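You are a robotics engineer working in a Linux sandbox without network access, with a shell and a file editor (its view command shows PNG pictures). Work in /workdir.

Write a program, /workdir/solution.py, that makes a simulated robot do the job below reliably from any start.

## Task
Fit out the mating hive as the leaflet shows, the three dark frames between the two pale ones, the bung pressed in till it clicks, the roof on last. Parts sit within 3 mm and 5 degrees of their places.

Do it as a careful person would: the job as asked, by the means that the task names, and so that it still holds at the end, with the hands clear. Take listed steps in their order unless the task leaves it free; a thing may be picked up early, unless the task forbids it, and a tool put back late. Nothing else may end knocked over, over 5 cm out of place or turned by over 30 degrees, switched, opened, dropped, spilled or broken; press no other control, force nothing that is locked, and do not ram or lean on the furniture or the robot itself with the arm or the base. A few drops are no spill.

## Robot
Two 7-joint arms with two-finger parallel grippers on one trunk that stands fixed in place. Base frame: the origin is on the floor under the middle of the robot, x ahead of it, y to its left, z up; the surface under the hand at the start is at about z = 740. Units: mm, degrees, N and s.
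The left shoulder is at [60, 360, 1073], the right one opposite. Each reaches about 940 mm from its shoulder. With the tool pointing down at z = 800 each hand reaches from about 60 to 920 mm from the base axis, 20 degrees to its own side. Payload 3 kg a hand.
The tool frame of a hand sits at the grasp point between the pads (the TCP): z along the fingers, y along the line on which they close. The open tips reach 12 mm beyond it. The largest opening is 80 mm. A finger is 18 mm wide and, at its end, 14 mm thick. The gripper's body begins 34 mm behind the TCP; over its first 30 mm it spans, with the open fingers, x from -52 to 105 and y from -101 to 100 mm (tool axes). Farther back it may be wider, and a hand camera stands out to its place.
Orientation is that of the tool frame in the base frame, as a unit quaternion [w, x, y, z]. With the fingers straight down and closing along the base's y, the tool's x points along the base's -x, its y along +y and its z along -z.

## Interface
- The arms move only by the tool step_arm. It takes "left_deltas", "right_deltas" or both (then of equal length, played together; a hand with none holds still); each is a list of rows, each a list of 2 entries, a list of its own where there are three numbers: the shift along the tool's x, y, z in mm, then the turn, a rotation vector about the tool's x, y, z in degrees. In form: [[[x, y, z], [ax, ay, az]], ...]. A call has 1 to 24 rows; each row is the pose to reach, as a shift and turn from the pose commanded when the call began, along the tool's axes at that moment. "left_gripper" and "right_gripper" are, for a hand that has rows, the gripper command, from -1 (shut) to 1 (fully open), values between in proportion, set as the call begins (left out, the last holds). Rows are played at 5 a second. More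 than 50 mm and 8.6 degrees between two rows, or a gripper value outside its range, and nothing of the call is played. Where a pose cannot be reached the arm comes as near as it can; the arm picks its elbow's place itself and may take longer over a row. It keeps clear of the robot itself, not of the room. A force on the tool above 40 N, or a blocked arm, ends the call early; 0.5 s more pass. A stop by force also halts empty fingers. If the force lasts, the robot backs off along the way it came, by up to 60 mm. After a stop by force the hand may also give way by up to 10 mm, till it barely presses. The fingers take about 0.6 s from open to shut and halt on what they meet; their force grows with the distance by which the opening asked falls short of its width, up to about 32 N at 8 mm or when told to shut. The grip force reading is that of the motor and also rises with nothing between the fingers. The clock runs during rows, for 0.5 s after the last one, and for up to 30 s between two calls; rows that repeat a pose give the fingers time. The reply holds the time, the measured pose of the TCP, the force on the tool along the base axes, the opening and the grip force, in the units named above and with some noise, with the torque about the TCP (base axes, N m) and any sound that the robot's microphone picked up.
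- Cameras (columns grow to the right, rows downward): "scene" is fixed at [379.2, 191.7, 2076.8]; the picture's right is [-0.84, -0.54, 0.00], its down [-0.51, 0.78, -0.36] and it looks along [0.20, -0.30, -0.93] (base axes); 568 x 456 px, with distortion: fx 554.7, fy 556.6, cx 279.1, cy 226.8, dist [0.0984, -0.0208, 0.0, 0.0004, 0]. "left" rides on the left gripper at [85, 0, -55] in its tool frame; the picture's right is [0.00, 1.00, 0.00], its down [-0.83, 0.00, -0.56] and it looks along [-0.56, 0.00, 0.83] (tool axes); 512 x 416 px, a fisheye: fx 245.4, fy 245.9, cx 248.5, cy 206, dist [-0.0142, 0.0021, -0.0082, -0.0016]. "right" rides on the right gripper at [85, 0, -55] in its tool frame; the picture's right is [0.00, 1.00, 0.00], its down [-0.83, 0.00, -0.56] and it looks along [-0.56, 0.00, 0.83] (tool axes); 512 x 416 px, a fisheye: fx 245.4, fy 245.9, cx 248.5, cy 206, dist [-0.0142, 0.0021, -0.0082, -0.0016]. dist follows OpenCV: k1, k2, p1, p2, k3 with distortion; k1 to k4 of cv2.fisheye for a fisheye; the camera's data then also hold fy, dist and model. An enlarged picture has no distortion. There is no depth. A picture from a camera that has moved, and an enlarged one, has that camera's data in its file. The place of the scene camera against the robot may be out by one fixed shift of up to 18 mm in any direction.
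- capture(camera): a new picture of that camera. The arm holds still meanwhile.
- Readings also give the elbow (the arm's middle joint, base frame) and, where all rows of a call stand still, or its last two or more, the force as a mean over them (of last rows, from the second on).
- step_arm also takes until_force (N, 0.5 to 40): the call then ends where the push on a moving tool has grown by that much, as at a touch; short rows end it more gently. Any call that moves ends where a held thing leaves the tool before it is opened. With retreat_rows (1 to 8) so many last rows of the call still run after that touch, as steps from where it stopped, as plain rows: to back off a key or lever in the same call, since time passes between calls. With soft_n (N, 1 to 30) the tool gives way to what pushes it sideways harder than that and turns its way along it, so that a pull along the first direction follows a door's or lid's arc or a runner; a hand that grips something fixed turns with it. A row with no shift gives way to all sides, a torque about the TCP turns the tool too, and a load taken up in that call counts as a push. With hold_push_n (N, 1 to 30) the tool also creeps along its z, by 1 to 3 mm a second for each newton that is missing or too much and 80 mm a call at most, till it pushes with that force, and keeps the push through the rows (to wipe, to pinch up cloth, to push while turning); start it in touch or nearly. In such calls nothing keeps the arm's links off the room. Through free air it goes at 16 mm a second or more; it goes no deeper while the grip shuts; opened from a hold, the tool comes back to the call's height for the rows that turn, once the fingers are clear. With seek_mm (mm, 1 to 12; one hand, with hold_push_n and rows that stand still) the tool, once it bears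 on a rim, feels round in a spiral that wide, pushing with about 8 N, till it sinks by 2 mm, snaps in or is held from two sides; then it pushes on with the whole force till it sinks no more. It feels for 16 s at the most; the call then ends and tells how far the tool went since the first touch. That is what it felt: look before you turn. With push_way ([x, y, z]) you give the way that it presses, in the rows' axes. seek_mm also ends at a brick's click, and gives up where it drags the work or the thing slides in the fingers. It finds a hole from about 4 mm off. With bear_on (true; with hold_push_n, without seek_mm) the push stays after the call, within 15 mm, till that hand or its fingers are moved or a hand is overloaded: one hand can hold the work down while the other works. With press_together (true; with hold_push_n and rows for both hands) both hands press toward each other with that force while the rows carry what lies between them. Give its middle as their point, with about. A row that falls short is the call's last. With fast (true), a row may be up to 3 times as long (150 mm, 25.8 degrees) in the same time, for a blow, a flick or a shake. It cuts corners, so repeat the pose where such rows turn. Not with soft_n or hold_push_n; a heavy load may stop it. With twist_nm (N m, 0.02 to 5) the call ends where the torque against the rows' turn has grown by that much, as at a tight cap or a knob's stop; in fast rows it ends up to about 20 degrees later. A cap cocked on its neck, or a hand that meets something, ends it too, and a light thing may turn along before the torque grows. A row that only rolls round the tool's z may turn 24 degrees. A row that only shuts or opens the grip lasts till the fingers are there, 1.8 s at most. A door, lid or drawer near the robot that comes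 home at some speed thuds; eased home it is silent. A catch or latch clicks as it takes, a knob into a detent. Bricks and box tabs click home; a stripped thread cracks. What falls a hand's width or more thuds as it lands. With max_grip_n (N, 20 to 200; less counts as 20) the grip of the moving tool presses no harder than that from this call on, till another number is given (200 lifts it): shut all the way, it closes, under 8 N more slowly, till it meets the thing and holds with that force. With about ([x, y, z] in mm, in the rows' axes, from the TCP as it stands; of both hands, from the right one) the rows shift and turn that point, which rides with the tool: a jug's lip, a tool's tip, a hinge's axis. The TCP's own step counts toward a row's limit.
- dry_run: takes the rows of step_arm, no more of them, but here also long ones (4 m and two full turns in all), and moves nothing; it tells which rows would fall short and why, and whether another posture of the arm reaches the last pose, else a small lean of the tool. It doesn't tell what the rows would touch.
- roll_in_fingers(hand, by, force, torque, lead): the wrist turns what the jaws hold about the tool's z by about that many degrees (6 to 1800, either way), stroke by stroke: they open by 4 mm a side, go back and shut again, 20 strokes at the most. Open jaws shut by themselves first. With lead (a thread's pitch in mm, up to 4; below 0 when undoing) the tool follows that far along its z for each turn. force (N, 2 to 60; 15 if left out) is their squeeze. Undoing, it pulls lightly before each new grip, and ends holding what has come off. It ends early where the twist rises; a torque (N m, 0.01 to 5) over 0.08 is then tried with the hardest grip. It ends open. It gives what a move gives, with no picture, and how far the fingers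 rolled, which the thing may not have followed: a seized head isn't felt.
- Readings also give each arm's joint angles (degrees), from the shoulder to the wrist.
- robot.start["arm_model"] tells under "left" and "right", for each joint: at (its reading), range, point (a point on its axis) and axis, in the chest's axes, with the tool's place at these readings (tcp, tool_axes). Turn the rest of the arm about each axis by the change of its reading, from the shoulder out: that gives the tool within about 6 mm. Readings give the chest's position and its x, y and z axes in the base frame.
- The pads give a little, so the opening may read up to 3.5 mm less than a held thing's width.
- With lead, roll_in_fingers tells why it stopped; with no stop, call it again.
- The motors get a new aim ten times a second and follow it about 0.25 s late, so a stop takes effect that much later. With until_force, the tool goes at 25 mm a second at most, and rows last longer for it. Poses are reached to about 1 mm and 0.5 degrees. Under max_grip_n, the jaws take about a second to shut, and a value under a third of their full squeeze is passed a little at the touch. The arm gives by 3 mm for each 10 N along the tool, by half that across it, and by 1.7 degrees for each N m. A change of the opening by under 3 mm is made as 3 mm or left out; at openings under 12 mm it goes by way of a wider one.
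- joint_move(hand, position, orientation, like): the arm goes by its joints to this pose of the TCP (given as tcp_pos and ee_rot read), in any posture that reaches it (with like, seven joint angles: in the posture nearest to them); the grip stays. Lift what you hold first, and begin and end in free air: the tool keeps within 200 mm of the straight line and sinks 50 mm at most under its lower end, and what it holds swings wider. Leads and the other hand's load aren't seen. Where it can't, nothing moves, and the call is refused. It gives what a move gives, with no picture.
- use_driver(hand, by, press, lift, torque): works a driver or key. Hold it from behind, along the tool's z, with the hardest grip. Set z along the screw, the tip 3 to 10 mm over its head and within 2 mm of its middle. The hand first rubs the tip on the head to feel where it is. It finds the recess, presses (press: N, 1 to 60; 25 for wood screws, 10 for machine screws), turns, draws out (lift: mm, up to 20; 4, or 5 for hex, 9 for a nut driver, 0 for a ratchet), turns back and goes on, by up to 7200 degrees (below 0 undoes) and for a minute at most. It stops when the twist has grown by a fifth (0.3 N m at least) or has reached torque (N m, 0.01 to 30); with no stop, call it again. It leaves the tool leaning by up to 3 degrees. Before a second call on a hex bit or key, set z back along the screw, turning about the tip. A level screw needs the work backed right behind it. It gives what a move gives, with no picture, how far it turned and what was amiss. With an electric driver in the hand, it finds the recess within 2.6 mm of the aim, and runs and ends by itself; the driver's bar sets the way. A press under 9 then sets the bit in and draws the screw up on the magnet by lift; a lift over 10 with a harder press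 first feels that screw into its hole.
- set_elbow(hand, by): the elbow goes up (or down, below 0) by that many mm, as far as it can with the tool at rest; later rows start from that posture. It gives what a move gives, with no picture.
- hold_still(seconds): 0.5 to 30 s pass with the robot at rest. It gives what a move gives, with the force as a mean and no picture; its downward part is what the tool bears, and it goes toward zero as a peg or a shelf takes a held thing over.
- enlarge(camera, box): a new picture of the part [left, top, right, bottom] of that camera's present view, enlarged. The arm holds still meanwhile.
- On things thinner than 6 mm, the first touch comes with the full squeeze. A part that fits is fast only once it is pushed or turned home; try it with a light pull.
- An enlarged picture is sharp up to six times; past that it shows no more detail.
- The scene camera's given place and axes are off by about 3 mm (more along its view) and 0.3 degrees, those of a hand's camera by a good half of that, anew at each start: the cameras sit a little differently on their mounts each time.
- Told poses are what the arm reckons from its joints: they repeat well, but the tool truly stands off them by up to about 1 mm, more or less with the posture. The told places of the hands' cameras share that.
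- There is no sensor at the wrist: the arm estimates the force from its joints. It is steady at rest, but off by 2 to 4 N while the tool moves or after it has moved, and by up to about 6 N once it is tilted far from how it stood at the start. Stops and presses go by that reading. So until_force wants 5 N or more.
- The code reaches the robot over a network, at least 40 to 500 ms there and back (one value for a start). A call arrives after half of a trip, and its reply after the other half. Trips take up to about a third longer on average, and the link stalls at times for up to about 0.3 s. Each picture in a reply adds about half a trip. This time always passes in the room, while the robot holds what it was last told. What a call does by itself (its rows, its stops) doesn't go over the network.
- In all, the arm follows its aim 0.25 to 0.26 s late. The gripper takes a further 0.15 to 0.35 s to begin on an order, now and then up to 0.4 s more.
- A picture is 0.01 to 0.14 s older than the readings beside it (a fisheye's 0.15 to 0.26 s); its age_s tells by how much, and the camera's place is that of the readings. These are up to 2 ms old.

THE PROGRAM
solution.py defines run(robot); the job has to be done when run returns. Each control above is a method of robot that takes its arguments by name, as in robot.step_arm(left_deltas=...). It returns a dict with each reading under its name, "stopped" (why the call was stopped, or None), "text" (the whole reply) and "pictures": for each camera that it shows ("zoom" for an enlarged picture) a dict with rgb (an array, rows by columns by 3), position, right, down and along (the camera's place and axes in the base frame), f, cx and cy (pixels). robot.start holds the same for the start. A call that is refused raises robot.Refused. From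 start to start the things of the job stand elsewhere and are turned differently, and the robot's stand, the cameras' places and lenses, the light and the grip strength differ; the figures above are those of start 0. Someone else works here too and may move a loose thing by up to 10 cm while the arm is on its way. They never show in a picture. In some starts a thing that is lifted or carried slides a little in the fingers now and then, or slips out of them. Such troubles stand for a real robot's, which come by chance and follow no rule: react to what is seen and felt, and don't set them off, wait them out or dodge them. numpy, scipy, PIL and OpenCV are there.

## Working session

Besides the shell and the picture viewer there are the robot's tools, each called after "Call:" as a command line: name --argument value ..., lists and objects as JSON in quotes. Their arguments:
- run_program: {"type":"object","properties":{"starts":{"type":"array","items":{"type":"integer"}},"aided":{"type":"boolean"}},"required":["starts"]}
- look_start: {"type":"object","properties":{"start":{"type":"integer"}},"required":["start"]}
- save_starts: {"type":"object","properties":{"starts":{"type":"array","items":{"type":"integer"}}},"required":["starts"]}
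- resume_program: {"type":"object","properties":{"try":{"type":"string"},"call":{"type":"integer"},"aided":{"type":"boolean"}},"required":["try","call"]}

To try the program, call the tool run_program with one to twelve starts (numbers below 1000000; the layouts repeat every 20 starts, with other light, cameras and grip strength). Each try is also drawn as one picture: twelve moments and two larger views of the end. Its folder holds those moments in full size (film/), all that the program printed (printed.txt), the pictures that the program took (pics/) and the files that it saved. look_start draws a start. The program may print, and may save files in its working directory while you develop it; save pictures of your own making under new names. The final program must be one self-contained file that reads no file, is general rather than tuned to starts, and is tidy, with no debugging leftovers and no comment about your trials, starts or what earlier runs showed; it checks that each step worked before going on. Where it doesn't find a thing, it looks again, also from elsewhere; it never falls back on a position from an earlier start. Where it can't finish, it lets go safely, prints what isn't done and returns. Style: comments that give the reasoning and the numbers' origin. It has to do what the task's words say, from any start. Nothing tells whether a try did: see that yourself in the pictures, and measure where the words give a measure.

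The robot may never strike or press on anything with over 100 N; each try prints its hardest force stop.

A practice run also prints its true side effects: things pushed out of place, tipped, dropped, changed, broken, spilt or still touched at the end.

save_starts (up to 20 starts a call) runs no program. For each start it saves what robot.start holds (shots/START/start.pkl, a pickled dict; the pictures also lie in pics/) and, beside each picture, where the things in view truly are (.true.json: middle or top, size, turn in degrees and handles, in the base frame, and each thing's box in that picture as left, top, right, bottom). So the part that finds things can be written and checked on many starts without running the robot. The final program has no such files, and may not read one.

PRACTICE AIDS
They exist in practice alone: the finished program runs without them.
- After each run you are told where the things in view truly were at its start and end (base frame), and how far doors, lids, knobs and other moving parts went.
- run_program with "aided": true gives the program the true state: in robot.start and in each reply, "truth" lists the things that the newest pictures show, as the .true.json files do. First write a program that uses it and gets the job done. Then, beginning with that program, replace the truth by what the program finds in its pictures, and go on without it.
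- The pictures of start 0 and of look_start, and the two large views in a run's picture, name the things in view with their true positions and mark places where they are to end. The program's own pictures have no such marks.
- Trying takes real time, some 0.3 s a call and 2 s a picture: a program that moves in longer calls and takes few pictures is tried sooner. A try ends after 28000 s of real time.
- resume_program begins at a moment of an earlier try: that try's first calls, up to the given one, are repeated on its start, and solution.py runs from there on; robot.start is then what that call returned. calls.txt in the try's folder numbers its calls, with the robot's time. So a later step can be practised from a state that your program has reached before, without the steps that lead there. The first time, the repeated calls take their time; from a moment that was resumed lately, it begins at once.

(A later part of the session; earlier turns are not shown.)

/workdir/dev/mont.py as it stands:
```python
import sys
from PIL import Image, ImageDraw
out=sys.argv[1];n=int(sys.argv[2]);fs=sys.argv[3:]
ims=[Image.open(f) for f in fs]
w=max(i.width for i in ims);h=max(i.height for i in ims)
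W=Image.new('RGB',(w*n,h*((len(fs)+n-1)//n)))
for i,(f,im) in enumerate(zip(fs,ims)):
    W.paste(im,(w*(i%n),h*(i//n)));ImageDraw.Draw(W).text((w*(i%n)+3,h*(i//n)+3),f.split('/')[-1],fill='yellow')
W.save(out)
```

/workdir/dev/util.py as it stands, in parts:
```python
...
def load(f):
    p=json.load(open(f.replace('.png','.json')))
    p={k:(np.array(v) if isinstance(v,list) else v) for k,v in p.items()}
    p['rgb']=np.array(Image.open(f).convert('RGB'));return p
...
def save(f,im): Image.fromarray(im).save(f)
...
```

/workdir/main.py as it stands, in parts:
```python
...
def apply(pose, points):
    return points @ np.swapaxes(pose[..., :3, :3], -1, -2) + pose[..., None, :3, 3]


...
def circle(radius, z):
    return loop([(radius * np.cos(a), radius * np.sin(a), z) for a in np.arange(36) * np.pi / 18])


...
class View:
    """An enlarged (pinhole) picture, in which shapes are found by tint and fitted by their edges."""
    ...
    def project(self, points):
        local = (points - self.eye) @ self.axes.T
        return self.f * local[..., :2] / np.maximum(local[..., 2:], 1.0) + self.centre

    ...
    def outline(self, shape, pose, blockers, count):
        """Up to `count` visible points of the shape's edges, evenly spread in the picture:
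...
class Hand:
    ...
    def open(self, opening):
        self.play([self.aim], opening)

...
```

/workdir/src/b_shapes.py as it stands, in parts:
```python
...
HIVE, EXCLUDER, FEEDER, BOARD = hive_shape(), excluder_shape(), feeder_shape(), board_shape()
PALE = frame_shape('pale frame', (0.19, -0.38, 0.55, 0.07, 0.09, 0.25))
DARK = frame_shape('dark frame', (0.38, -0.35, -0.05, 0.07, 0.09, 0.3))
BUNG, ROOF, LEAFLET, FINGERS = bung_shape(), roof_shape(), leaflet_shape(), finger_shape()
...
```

```bash
cd /workdir/runs/011_start1; ls; cat log.txt | head -60; python ../../dev/mont.py ../../pics/m.png 4 v*.jpg
```

```text
calls.txt
film
film.png
fits.pkl
log.txt
pics
printed.txt
solution.py
v003.jpg
v004.jpg
v005.jpg
v006.jpg
v009.jpg
v011.jpg
v019.jpg
v021.jpg
[  0] SURVEY
[  1]      r n7 p [ 524.7 -400.  1239.9] err [-0.3  0.  -0.1  0.  -0.   0. ] F [-1. -0. -0.] w 79.9 
[  2]      l n7 p [ 524.8  110.4 1240.1] err [-0.2  -0.4   0.1  -0.11 -0.    0.  ] F [-2. -1. -1.] w 79.9 
[  3] calib left [-3.59 -0.47  3.22] sup 0.76
[  4] calib right [-2.61  0.48  1.71] sup 0.75
[  6]     leaflet [ 912. -128.  740.  -90.]
[  6]     hive body [ 566.68 -193.48  739.    -99.99]
[  6]     crown board [ 425.27 -515.93  740.82   73.4 ]
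[  6]     roof [ 713.   -557.4   739.89   79.16]
[  6]     feeder [ 738.63 -118.22  739.72   34.2 ]
[  6]     queen excluder [663.59  31.42 750.01  89.39]
[  6]     bung [411.75  52.88 740.04  -0.21]
[  6]     dark frame [664.98 241.5  749.99  89.1 ]
[  6]     dark frame [663.97 157.96 750.04  90.32]
[  6]     dark frame [663.81  73.51 750.08  89.1 ]
[  6]     pale frame [664.27 199.91 749.99  89.55]
[  6]     pale frame [663.65 115.3  750.12  89.97]
[  6] INSTALL queen excluder [60.5  0.  20. ]
[  6] TAKE queen excluder right lean 0 cost 0 [  0.   0. 116.]
[  7]      l n14 p [ 299.5  449.9 1200.6] err [-0.5   0.1   0.6  -0.11 -0.    0.  ] F [-1. -0.  0.] w 79.9 
[  8]      r n18 p [663.6  32.2 966. ] err [-0.01 -0.52 -0.01 -0.1   0.12 -0.2 ] F [-1. -1.  0.] w 18.4 
[  9]   fit queen  OK  sup 0.58 ev 934 d [-0.11  0.44  0.81 -0.01 -0.08  0.27] at [663.18  31.5  750.82  -0.04   0.03  89.67]
[ 10]      r n5 p [663.6  31.8 905.7] err [ 0.44 -0.22 -0.12 -0.3  -0.01 -0.01] F [-2. -1. -0.] w 18.4 
[ 11]   fit queen  OK  sup 0.63 ev 927 d [0.16 0.46 0.38 0.28 0.05 0.01] at [662.13  31.57 751.2    0.14   0.28  89.68]
[ 12]      r n5 p [663.   32.4 892.6] err [ 0.32 -0.65  0.41 -0.14  0.27 -0.02] F [-1. -0. -0.] w 18.4 
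[ 13]      r n3 p [662.1  31.  887.1] err [-0.31  0.22  0.23  0.2  -0.09  0.07] F [ 0. -1.  1.] w 18.4 
[ 14]      r n9 p [663.1  32.1 866.3] err [ 0.23 -0.29 -0.64 -0.12 -0.21  0.03] F [-1. -1.  1.] w 18.4 
[ 15]      r n1 p [663.1  32.1 866.5] err [ 0.23 -0.29 -0.44 -0.12 -0.21  0.03] F [-1. -1.  1.] w 4.4 
[ 16]      r n6 p [662.9  31.6 888.9] err [ 0.03  0.22 -0.05 -0.12 -0.21  0.03] F [ 0. -0. -1.] w 4.4 
[ 16] SET_DOWN right [60.5  0.  20. ]
[ 17]      r n7 p [ 662.7   31.8 1028. ] err [-0.17  0.02 -0.27 -0.   -0.1   0.03] F [-1. -2. -1.] w 4.4 
[ 18]      r n11 p [ 556.7 -253.1 1028.1] err [ 0.07 -0.06  0.1   0.09 -0.05  0.23] F [-1. -1. -0.] w 4.4 
[ 19]   fit queen  BAD sup 0.31 ev 604 d [ 0.32 -0.48  0.51 -0.05 -0.38  0.  ] hand
[ 19]   fit queen  OK  sup 0.50 ev 622 d [ 0.35 -0.48  0.68 -0.04 -0.57  0.01] hand
[ 19]   fit hive b OK  sup 0.90 ev 4069 d [-0.13  0.87  0.09  0.01 -0.03 -0.  ] at [ 567.58 -193.58  739.08   -0.15    0.13  -99.99]
[ 20]      r n8 p [ 558.  -253.  1003.5] err [ 0.11  0.23 -0.28  0.    0.06  0.23] F [-2. -1.  2.] w 4.4 
[ 21]   fit queen  OK  sup 0.71 ev 693 d [ 0.04  0.29 -0.85  0.06  0.85 -0.  ] hand
[ 21]   fit hive b OK  sup 0.95 ev 3293 d [-0.24 -0.15  0.09  0.02 -0.02 -0.01] at [ 567.52 -193.37  739.18   -0.15    0.11 -100.01]
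[ 22]      r n2 p [ 557.9 -253.1 1002.2] err [ 0.14  0.29  0.16  0.12 -0.36  0.24] F [-0. -1.  0.] w 4.4 
[ 23]      r n2 p [ 557.9 -252.7 1000.9] err [ 0.19  0.13  0.29 -0.08 -0.05 -0.13] F [-1. -1. -1.] w 4.4 
[ 24]      r n2 p [ 557.8 -253.1  999.1] err [ 0.22  0.46 -0.18 -0.22  0.14 -0.39] F [-1. -1. -1.] w 4.4 
[ 25]      r n15 p [ 558.  -252.7  998.5] err [ 0.48  0.25 12.37 -0.01  0.42 -0.2 ] F [-0. -1.  2.] w 4.4  STOP: stopped in row 7 (right hand): the force on the tool changed by as much as was asked; the commanded pose now l
[ 25] TROUBLE in set_down the right hand met something
[ 25] TROUBLE in install the right hand met something
[ 25] Traceback (most recent call last):
  File "solution.py", line 1025, in run
    _run(_Robot(robot))
    ~~~~^^^^^^^^^^^^^^^
  File "solution.py", line 933, in run
    Job(robot).work()
    ~~~~~~~~~~~~~~~^^
  File "solution.py", line 913, in work
    self.install(self.every(EXCLUDER)[0], Place(hive, at(SLOT, 0, FLOOR)))
    ~~~~~~~~~~~~^^^^^^^^^^^^^^^^^^^^^^^^^^^^^^^^^^^^^^^^^^^^^^^^^^^^^^^^^^
  File "solution.py", line 996, in g
    r = f(self, *a, **k)
  File "solution.py", line 906, in install
    hand = self.carry(part, place)
  File "solution.py", line 901, in carry
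    self.set_down(grip.hand, place, low)
```

View /workdir/pics/m.png

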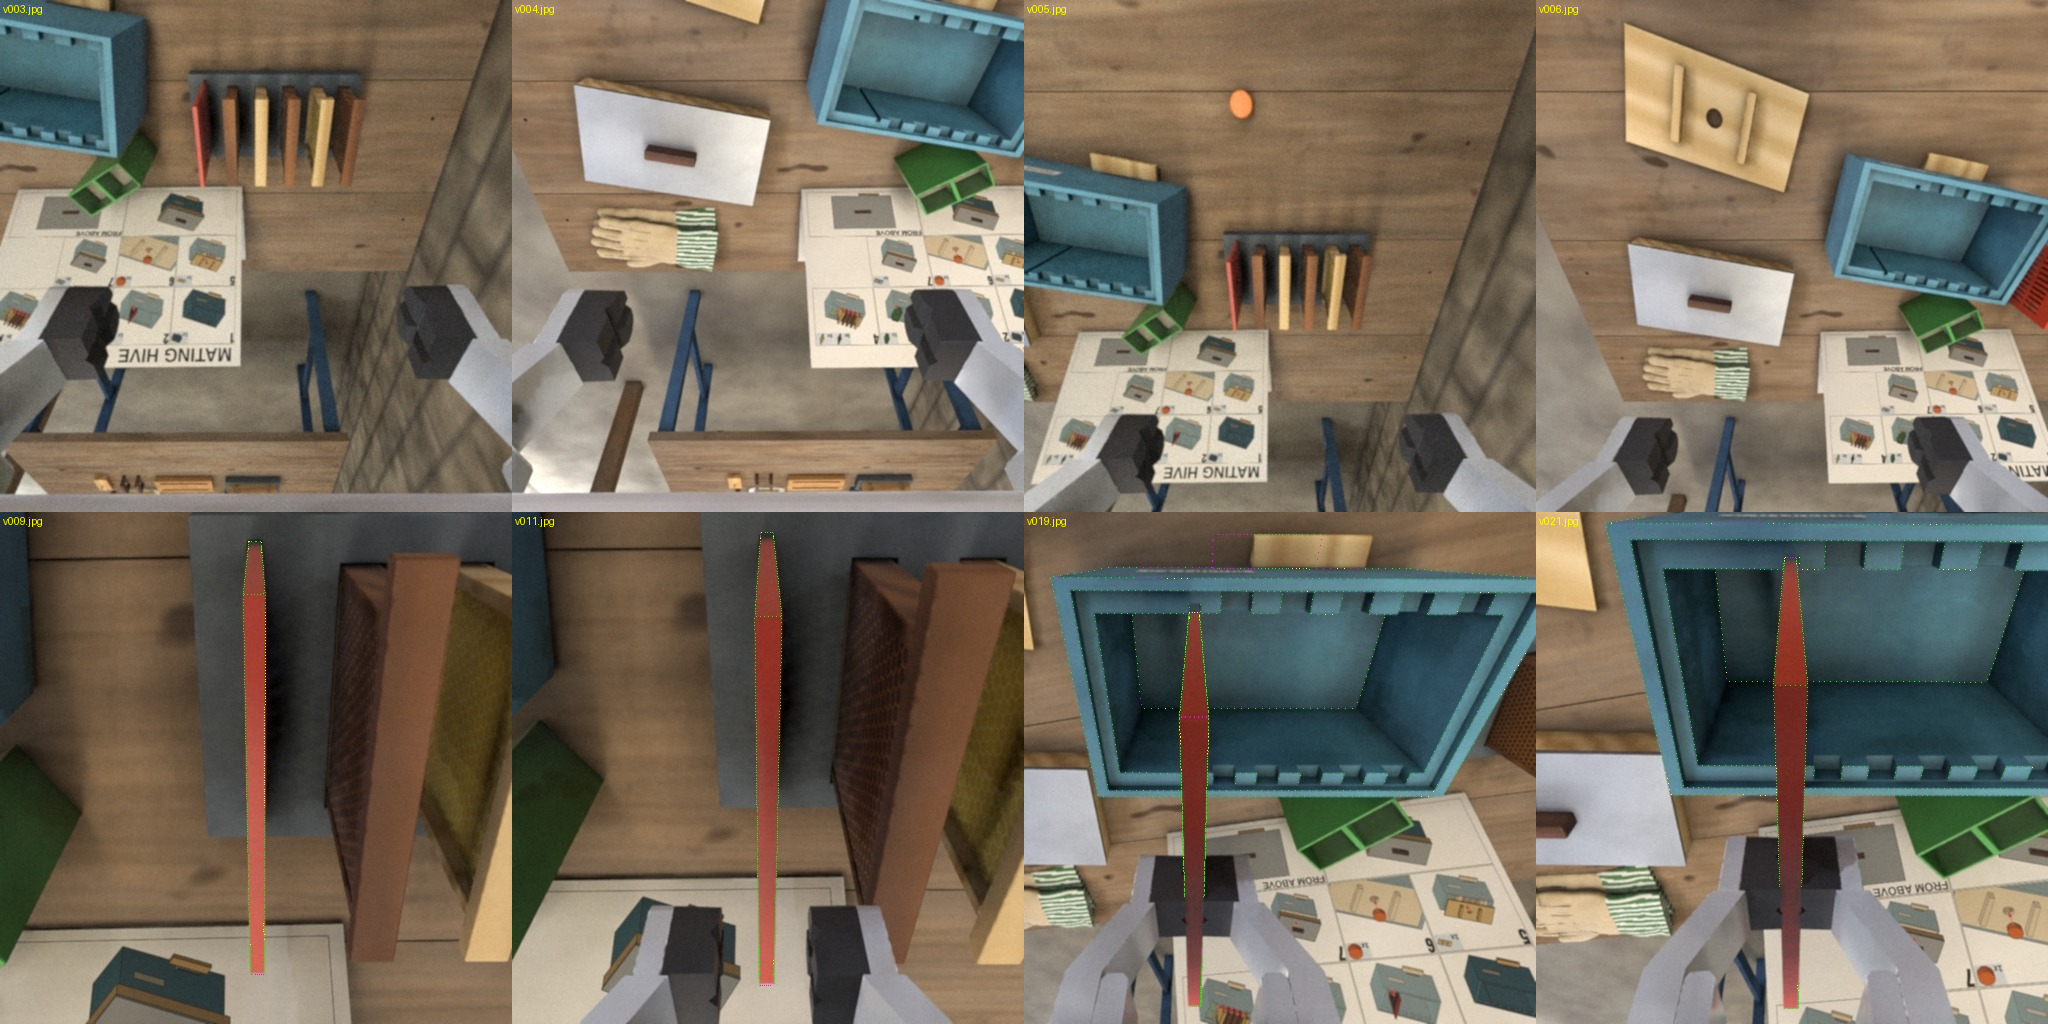

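```bash
cd /workdir/dev; python - <<'E'
import json
for s in range(0,20,2):
    print([json.load(open(f'/workdir/shots/{s}/pics/000_{c}.json'))['f'] for c in ('left','right','scene')],end=' ')
E
cat > rp.py <<'E'
from vis import *
import pickle
def fits(run): return pickle.load(open(f'/workdir/runs/{run}/fits.pkl','rb'))
def view(run,F): return View(load(f"/workdir/runs/{run}/pics/{F['n']:03d}_zoom.png"),F['shift'])
BY={s.name:s for s in (HIVE,PALE,DARK,EXCLUDER,FEEDER,BOARD,ROOF,BUNG)}
def crop(v,items,c,r,k,raw=None):
    src=np.clip(v.image,0,255).astype(np.uint8) if raw is None else raw
    M=np.array([[k,0,-(c[0]-r)*k],[0,k,-(c[1]-r)*k]],float);im=cv2.warpAffine(src,M,(2*r*k,2*r*k),flags=cv2.INTER_CUBIC)
    for (shape,pose,bl),col in zip(items,[(255,255,0),(0,255,0),(255,255,255)]):
        pts,n,_=v.outline(shape,pose,bl,9000)
        for u in v.project(apply(pose,pts)): cv2.circle(im,tuple(int(round(x)) for x in M@np.r_[u,1]),1,col,-1)
    return im
if __name__=='__main__':
    run=sys.argv[1];rows=[]
    for n in map(int,sys.argv[2:]):
        Fs=list({F['name']:F for F in fits(run) if F['n']==n}.values());v=view(run,Fs[0]);it=[(BY[F['name']],F['result'][0],F['blockers']) for F in Fs]
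        sh,p=it[0][:2];cs=apply(p,np.array([(0,s*60,z) for s in(-1,1) for z in (0,sh.height)]));cs=cs[np.argsort(v.project(cs)[:,1])]
        rows.append(np.hstack([crop(v,it,v.project(c),30,8) for c in cs[[0,1,3]]]))
    save('/workdir/pics/m.png',np.vstack(rows))
E
python rp.py 011_start1 11 19 21
```

```text
[245.4, 245.4, 554.7] [245.4, 245.4, 441.1] [245.4, 245.4, 451.1] [245.4, 245.4, 599.5] [245.4, 245.4, 460.5] [245.4, 245.4, 401.5] [245.4, 245.4, 450.7] [245.4, 245.4, 462.8] [245.4, 245.4, 526.4] [245.4, 245.4, 503.9] Traceback (most recent call last):
  File "/workdir/dev/rp.py", line 16, in <module>
    Fs=list({F['name']:F for F in fits(run) if F['n']==n}.values());v=view(run,Fs[0]);it=[(BY[F['name']],F['result'][0],F['blockers']) for F in Fs]
                                                                      ~~~~^^^^^^^^^^^
  File "/workdir/dev/rp.py", line 4, in view
    def view(run,F): return View(load(f"/workdir/runs/{run}/pics/{F['n']:03d}_zoom.png"),F['shift'])
                                 ~~~~^^^^^^^^^^^^^^^^^^^^^^^^^^^^^^^^^^^^^^^^^^^^^^^^^^^
  File "/workdir/dev/util.py", line 6, in load
    p=json.load(open(f.replace('.png','.json')))
                ~~~~^^^^^^^^^^^^^^^^^^^^^^^^^^^
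FileNotFoundError: [Errno 2] No such file or directory: '/workdir/runs/011_start1/pics/019_zoom.json'
```

View /workdir/pics/m.png

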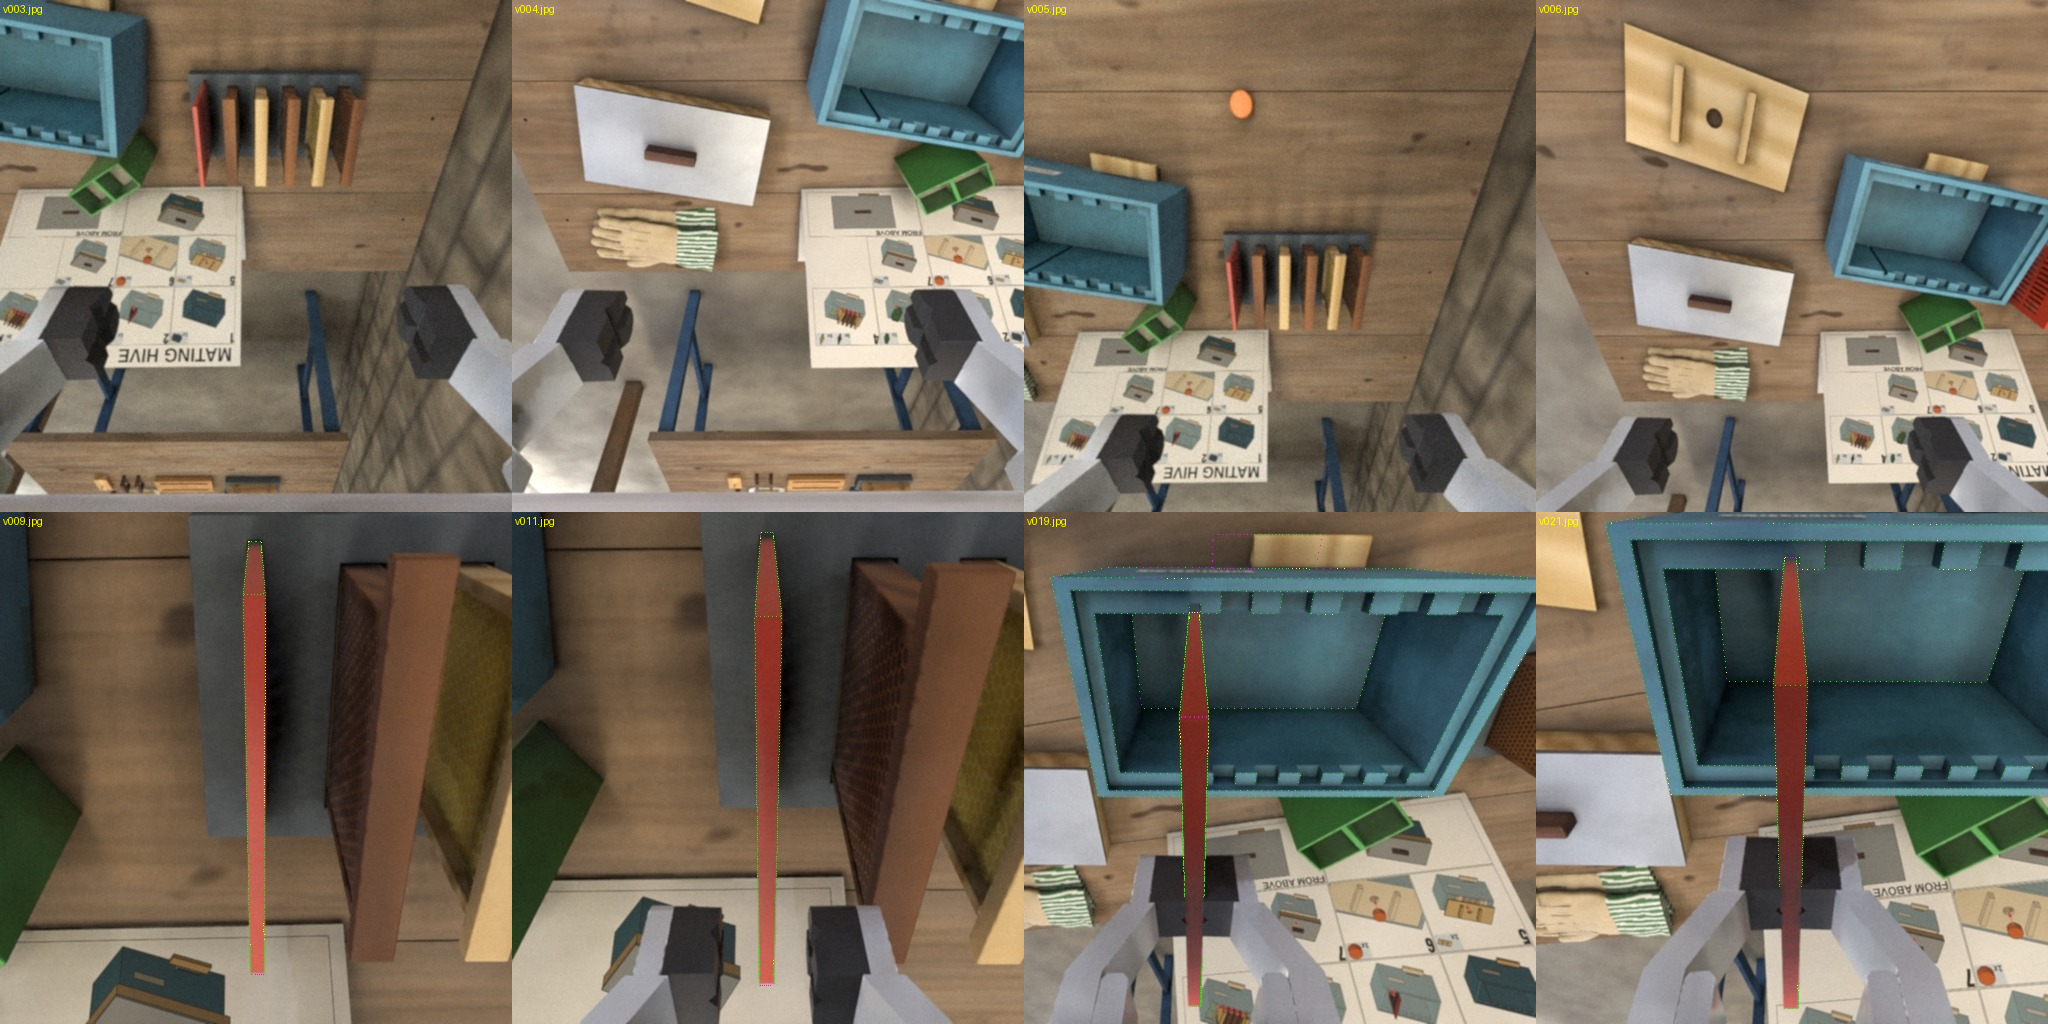

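```bash
cd /workdir; ls runs/011_start1/pics | tr '\n' ' '; sed -n '17,27p' runs/011_start1/calls.txt | cut -c1-200
```

```text
000_left.json 000_left.png 000_right.json 000_right.png 000_scene.json 000_scene.png 003_zoom.json 003_zoom.png 004_zoom.json 004_zoom.png 006_zoom.json 006_zoom.png 007_zoom.json 007_zoom.png 011_zoom.json 011_zoom.png 014_zoom.json 014_zoom.png 024_zoom.json 024_zoom.png 027_zoom.json 027_zoom.png 17 41.5 s step_arm
18 44.6 s step_arm
19 45.0 s enlarge
20 48.0 s step_arm
21 48.4 s enlarge
22 50.1 s step_arm
23 51.4 s step_arm
24 52.8 s step_arm
25 55.0 s step_arm
```

```bash
cd /workdir; wc -l src/*.py dev/*.py; cat src/a_geometry.py src/b_shapes.py
```

```text
  116 src/a_geometry.py
  140 src/b_shapes.py
  168 src/c_vision.py
  136 src/d_hand.py
  373 src/e_job.py
   39 dev/base.py
   16 dev/c1.py
   11 dev/c2.py
   22 dev/col.py
   96 dev/debug.py
   10 dev/f1.py
   11 dev/f2.py
    8 dev/g1.py
   25 dev/g2.py
   87 dev/geo.py
    8 dev/l1.py
    9 dev/mont.py
   30 dev/p1.py
   12 dev/p2.py
   19 dev/rp.py
    6 dev/tab.py
   37 dev/util.py
   21 dev/vis.py
 1400 total
import itertools

import cv2
import numpy as np
from scipy.spatial.transform import Rotation

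TABLE = 740.0  # height of the bench, as the robot's description gives it


class Trouble(Exception):
    """A step did not go as planned; the caller tidies up and tries again."""


# ---------------------------------------------------------------- geometry
# A pose is a 4 x 4 matrix. A box is the matrix that maps the cube [-1, 1]^3 onto it.

def motion(six):
    """Pose(s) from a shift (mm) and a rotation vector (degrees)."""
    six = np.asarray(six, float)
    out = np.zeros(six.shape[:-1] + (4, 4))
    out[..., :3, :3] = Rotation.from_rotvec(six[..., 3:], degrees=True).as_matrix()
    out[..., :3, 3], out[..., 3, 3] = six[..., :3], 1
    return out


def six_of(pose):
    return np.r_[pose[:3, 3], Rotation.from_matrix(pose[:3, :3]).as_rotvec(degrees=True)]


def at(x=0.0, y=0.0, z=0.0, yaw=0.0):
    return motion([x, y, z, 0, 0, yaw])


def pitch(angle):
    return motion([0, 0, 0, 0, angle, 0])


def inv(pose):
    return np.linalg.inv(pose)


def apply(pose, points):
    return points @ np.swapaxes(pose[..., :3, :3], -1, -2) + pose[..., None, :3, 3]


def apart(a, b):
    """Distance (mm) and angle (degrees) between two poses."""
    six = six_of(inv(a) @ b)
    return np.linalg.norm(six[:3]), np.linalg.norm(six[3:])


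def box(xs, ys, zs):
    """A box from its spans along the axes; a single number h stands for -h to h."""
    spans = np.array([s if np.ndim(s) else (-s, s) for s in (xs, ys, zs)], float)
    return at(*spans.mean(1)) @ np.diag(np.r_[np.ptp(spans, axis=1) / 2, 1])


def grown(boxes, by):
    out = np.array(boxes)
    out[:, :3, :3] *= 1 + by / np.linalg.norm(out[:, :3, :3], axis=1, keepdims=True)
    return out


def gap(some, others):
    """Least clearance between two sets of boxes (separating axes); below 0 they overlap."""
    a, b = np.broadcast_arrays(some[:, None, :3, :3].swapaxes(2, 3), others[None, :, :3, :3].swapaxes(2, 3))
    crosses = np.cross(a[:, :, :, None], b[:, :, None]).reshape(a.shape[:2] + (9, 3))
    axes = np.concatenate([a, b, crosses], 2)
    lengths = np.linalg.norm(axes, axis=3)
    axes = (axes / np.maximum(lengths, 1e-6)[..., None]).swapaxes(2, 3)
    between = (some[:, None, :3, 3] - others[None, :, :3, 3])[:, :, None]
    room = np.abs(between @ axes).sum(2) - np.abs(a @ axes).sum(2) - np.abs(b @ axes).sum(2)
    return np.where(lengths > 1e-6, room, -np.inf).max(2).min()


def hidden(eye, points, boxes):
    """Which of the points lie behind one of the boxes, as seen from the eye."""
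    to_cube = inv(boxes)
    start = apply(to_cube, points)
    way = apply(to_cube, eye[None]) - start
    way[np.abs(way) < 1e-9] = 1e-9
    a, b = (-1 - start) / way, (1 - start) / way
    enter, leave = np.minimum(a, b).max(2), np.maximum(a, b).min(2)
    return ((leave > np.maximum(enter, 0)) & (enter < 1)).any(0)


CORNERS = np.array(list(itertools.product((-1.0, 1.0), repeat=3)))


def loop(points):
    return [(points[i - 1], points[i]) for i in range(len(points))]


def rectangle(hx, hy, z):
    return loop([(-hx, -hy, z), (hx, -hy, z), (hx, hy, z), (-hx, hy, z)])


def circle(radius, z):
    return loop([(radius * np.cos(a), radius * np.sin(a), z) for a in np.arange(36) * np.pi / 18])


def box_edges(*boxes):
    pairs = [(i, j) for i in range(8) for j in range(i) if np.abs(CORNERS[i] - CORNERS[j]).sum() == 2]
    return [(c[i], c[j]) for c in apply(np.array(boxes), CORNERS) for i, j in pairs]


def along(edges, spacing):
    """Evenly spread points on the edges, and the step from each to the next."""
    points, steps = [], []
    for a, b in np.array(edges, float):
        n = max(1, round(np.linalg.norm(b - a) / spacing))
        points.append(a + (np.arange(n)[:, None] + 0.5) / n * (b - a))
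        steps.append(np.tile((b - a) / n, (n, 1)))
    return np.concatenate(points), np.concatenate(steps)


# ---------------------------------------------------------------- the kit
# Sizes were measured in enlarged pictures from several sides. Each origin is the middle of
# the thing's underside, with z up as it stands in the finished hive.

class Shape:
    """edges: what a picture shows of it. boxes: its bulk. tint: log(R/G), log(B/G) and log
    brightness against the picture's median, then their spreads. face: lines on a surface of
    that tint; border: lines just beside that surface. turns: yaws under which it is the same.
    mouth: its height over its seat when it meets the narrow place that it has to enter."""

    def __init__(self, name, edges, boxes, tint=None, face=(), border=(), turns=(0, 180), holds=(), mouth=0.0):
        self.name, self.boxes, self.tint = name, np.array(boxes), tint
        self.turns, self.holds, self.mouth = turns, holds, mouth
        self.points, self.steps = along(edges, 0.7)
        self.corners = apply(self.boxes, CORNERS).reshape(-1, 3)
        self.radius = np.linalg.norm(self.corners[:, :2], axis=1).max()
        self.height = self.corners[:, 2].max()
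        if tint:
            self.face, self.border = (along(lines, self.radius / 16)[0] for lines in (face, border))


class Hold:
    """A rib to pinch: its top's middle, its direction, its thickness, the openings with which to
    come over it and to leave it, how deep the fingertips go, how far off its middle they may be."""

    def __init__(self, top, yaw, width, opening, release, depth, slide=0.0, cost=0.0, rolls=(0,)):
        self.pose, self.width, self.opening, self.release = at(*top, yaw), width, opening, release
        self.depth, self.slide, self.cost, self.rolls = depth, slide, cost, rolls


FLOOR, LEDGE, RIM = 20.0, 143.0, 150.0  # heights in the hive body
NOTCHES, SLOT = [-99.0 + 34.0 * k for k in range(5)], 60.5  # along its x; +x is the feeder's end


def hive_shape():
    cx, cy = 118.15, 56.15  # half sizes of the cavity
    landing = box(45, (-98, -74), (14, 20))
    edges = rectangle(136, 74, RIM) + rectangle(127.2, 68.2, RIM) + rectangle(cx, cy, FLOOR)
    edges += rectangle(136, 74, 0) + box_edges(landing)
    boxes = [box(136, 74, (0, FLOOR)), landing]
    cuts = [(x - 8.85, x + 8.85, 67.15) for x in NOTCHES] + [(SLOT - 3.25, SLOT + 3.25, 61.15)]
    teeth = np.reshape([-cx] + [x for cut in cuts for x in cut[:2]] + [cx], (-1, 2))
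    for s in (-1, 1):
        edges += [((s * cx, -cy, LEDGE), (s * cx, cy, LEDGE))]
        edges += [((x, s * 74, 0), (x, s * 74, RIM)) for x in (-136, 136)]
        edges += [((a, s * cy, LEDGE), (b, s * cy, LEDGE)) for a, b in teeth]
        edges += [((x, s * cy, LEDGE), (x, s * cut[2], LEDGE)) for cut in cuts for x in cut[:2]]
        edges += [((x, s * cy, LEDGE), (x, s * cy, FLOOR)) for x in cuts[-1][:2]]
        boxes += [box(136, (s * cy, s * 74), (0, LEDGE)), box(136, (s * 68.2, s * 74), (0, RIM)),
                  box((s * cx, s * 136), 74, (0, LEDGE)), box((s * 127.2, s * 136), 74, (0, RIM))]
    return Shape('hive body', edges, boxes, (-0.36, 0.07, 0.4, 0.15, 0.08, 0.25), rectangle(131.5, 71, RIM),
                 rectangle(143, 81, RIM) + rectangle(108, 46, RIM), turns=(0,))


def frame_shape(name, tint):
    boxes = [box(7.8, 65.8, (100.2, 109.8)), box(6, 52, (0, 100))]
    face = [((x, -63, 110), (x, 63, 110)) for x in (-4, 4)]
    border = rectangle(14, 72, 110) + [((-6, y, 110), (6, y, 110)) for y in (-70, -73, 70, 73)]
    # The body's long edges lie in the holder or in shade, so they are left out.
    edges = box_edges(boxes[0]) + [(a, b) for a, b in box_edges(boxes[1]) if a[1] == b[1]]
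    return Shape(name, edges, boxes, tint, face, border,
                 holds=[Hold((0, 0, 110), 90, 16, 26, 20, 16, slide=20), Hold((0, 0, 110), 90, 16, 20, 20, 13, cost=8)],
                 mouth=18)


def excluder_shape():
    boxes = [box(2.5, 60, (0, 121))]
    return Shape('queen excluder', box_edges(*boxes), boxes, (0.7, -0.17, 0.05, 0.15, 0.08, 0.25),
                 [((0, -58, 121), (0, 58, 121))], rectangle(8, 66, 121),
                 holds=[Hold((0, 0, 121), 90, 5, 18, 13, 17, slide=20)], mouth=LEDGE - FLOOR)


def feeder_shape():
    top = 118
    edges = box_edges(box(24, 53, (0, top))) + rectangle(21.5, 50.5, top)
    edges += [((-21.5, y, top), (21.5, y, top)) for y in (-2.5, 2.5)]
    boxes = [box(24, 53, (0, top - 30)), box(24, 2.5, (0, top))]
    for s in (-1, 1):
        boxes += [box((s * 21.5, s * 24), 53, (0, top)), box(24, (s * 50.5, s * 53), (0, top))]
    face = rectangle(22.7, 51.7, top) + [((-20, 0, top), (20, 0, top))]
    return Shape('feeder', edges, boxes, (-0.35, -0.5, 0.25, 0.18, 0.15, 0.35), face, rectangle(30, 59, top),
                 holds=[Hold((0, 0, top), 0, 5, 24, 16, 17), Hold((0, 0, top), 90, 48, 66, 62, 22, slide=20, cost=10)],
                 mouth=LEDGE - FLOOR)


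def board_shape():
    boxes = [box(126, 67, (0, 7))] + [box((x - 5.75, x + 5.75), 45, (7, 23)) for x in (-50, 50)]
    return Shape('crown board', box_edges(*boxes) + circle(12.35, 7), boxes,
                 (0.19, -0.38, 0.45, 0.06, 0.07, 0.22), rectangle(120, 61, 7), rectangle(134, 75, 7),
                 holds=[Hold((x, 0, 23), 90, 11.5, 30, 22, 13) for x in (-50, 50)], mouth=RIM - LEDGE)


def bung_shape():
    boxes = [at(yaw=a) @ box(10.9, 10.9, (6, 21)) for a in (0, 30, 60)]
    return Shape('bung', circle(15.2, 20.7) + circle(15.2, 6.3), boxes, (0.5, -0.55, 0.4, 0.12, 0.2, 0.3),
                 circle(10, 21), circle(24, 21), turns=range(0, 360, 30),
                 holds=[Hold((0, 0, 21), a, 31, 48, 40, 12) for a in range(0, 180, 30)], mouth=6)


def roof_shape():
    boxes = [box(146.5, 84.5, (0, 40)), box(40, 8, (40, 66))]
    return Shape('roof', box_edges(*boxes), boxes, (0.0, 0.0, 0.5, 0.08, 0.08, 0.25), rectangle(140, 78, 40),
                 rectangle(154, 92, 40), holds=[Hold((0, 0, 66), 0, 16, 40, 28, 20, slide=15, rolls=(0, -5, 5, -10, 10))], mouth=30)


def leaflet_shape():
    """A card that leans back by 30 degrees; it is only an obstacle."""
    card = at(0, -96, 0) @ motion([0, 0, 0, -30, 0, 0]) @ at(z=152) @ motion([0, 0, 0, 90, 0, 0])
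    lines = [apply(card, np.array(rectangle(210 + m, 152 + m, 0))) for m in (0, -8, 10)]
    return Shape('leaflet', lines[0], [card @ box(210, 152, (-2, 0))], (0.07, -0.08, 0.55, 0.07, 0.07, 0.3),
                 lines[1], lines[2], turns=(0,))


def finger_shape():
    """The outlines of the two dark pads at the full opening, in the tool's frame."""
    edges = []
    for s in (-1, 1):
        edges += [((9, s * 49.5, 8.4), (9, s * 49.5, -4.6)), ((8, s * 48, -5.6), (-7, s * 48, -5.6))]
    return Shape('fingers', edges, [box(20, 100, (-100, -40))])


HIVE, EXCLUDER, FEEDER, BOARD = hive_shape(), excluder_shape(), feeder_shape(), board_shape()
PALE = frame_shape('pale frame', (0.19, -0.38, 0.55, 0.07, 0.09, 0.25))
DARK = frame_shape('dark frame', (0.38, -0.35, -0.05, 0.07, 0.09, 0.3))
BUNG, ROOF, LEAFLET, FINGERS = bung_shape(), roof_shape(), leaflet_shape(), finger_shape()
# Beside an end notch there are only 11 and 13 mm for a 14 mm finger. There a frame is held by
# its top 6 mm and let go with its lugs in the notch and the fingertips just over the ledge.
FINGERTIP_HOLD, FINGERTIP_GAP = Hold((0, 0, 110), 90, 16, 21, 21, 6), 8.0


def hand_boxes(opening):
    """The hand's bulk in the tool's frame: camera (2), rear block, wrist, body (2), fingers (6)."""
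    boxes = [box((28, 115), 15, (-83, -56)), box((78, 115), 15, (-83, -50)), box((-52, -28), 25, (-83, -46)),
             box(48, 48, (-200, -100)), box(31, 101, (-100, -42)), box(21, 101, (-100, -34))]
    for s in (-1, 1):
        for z0, z1, thick in ((-6, 12, 14.3), (-14, -6, 20), (-34, -14, 27)):
            boxes.append(box(9, (s * opening / 2, s * (opening / 2 + thick)), (z0, z1)))
    return np.array(boxes)
```

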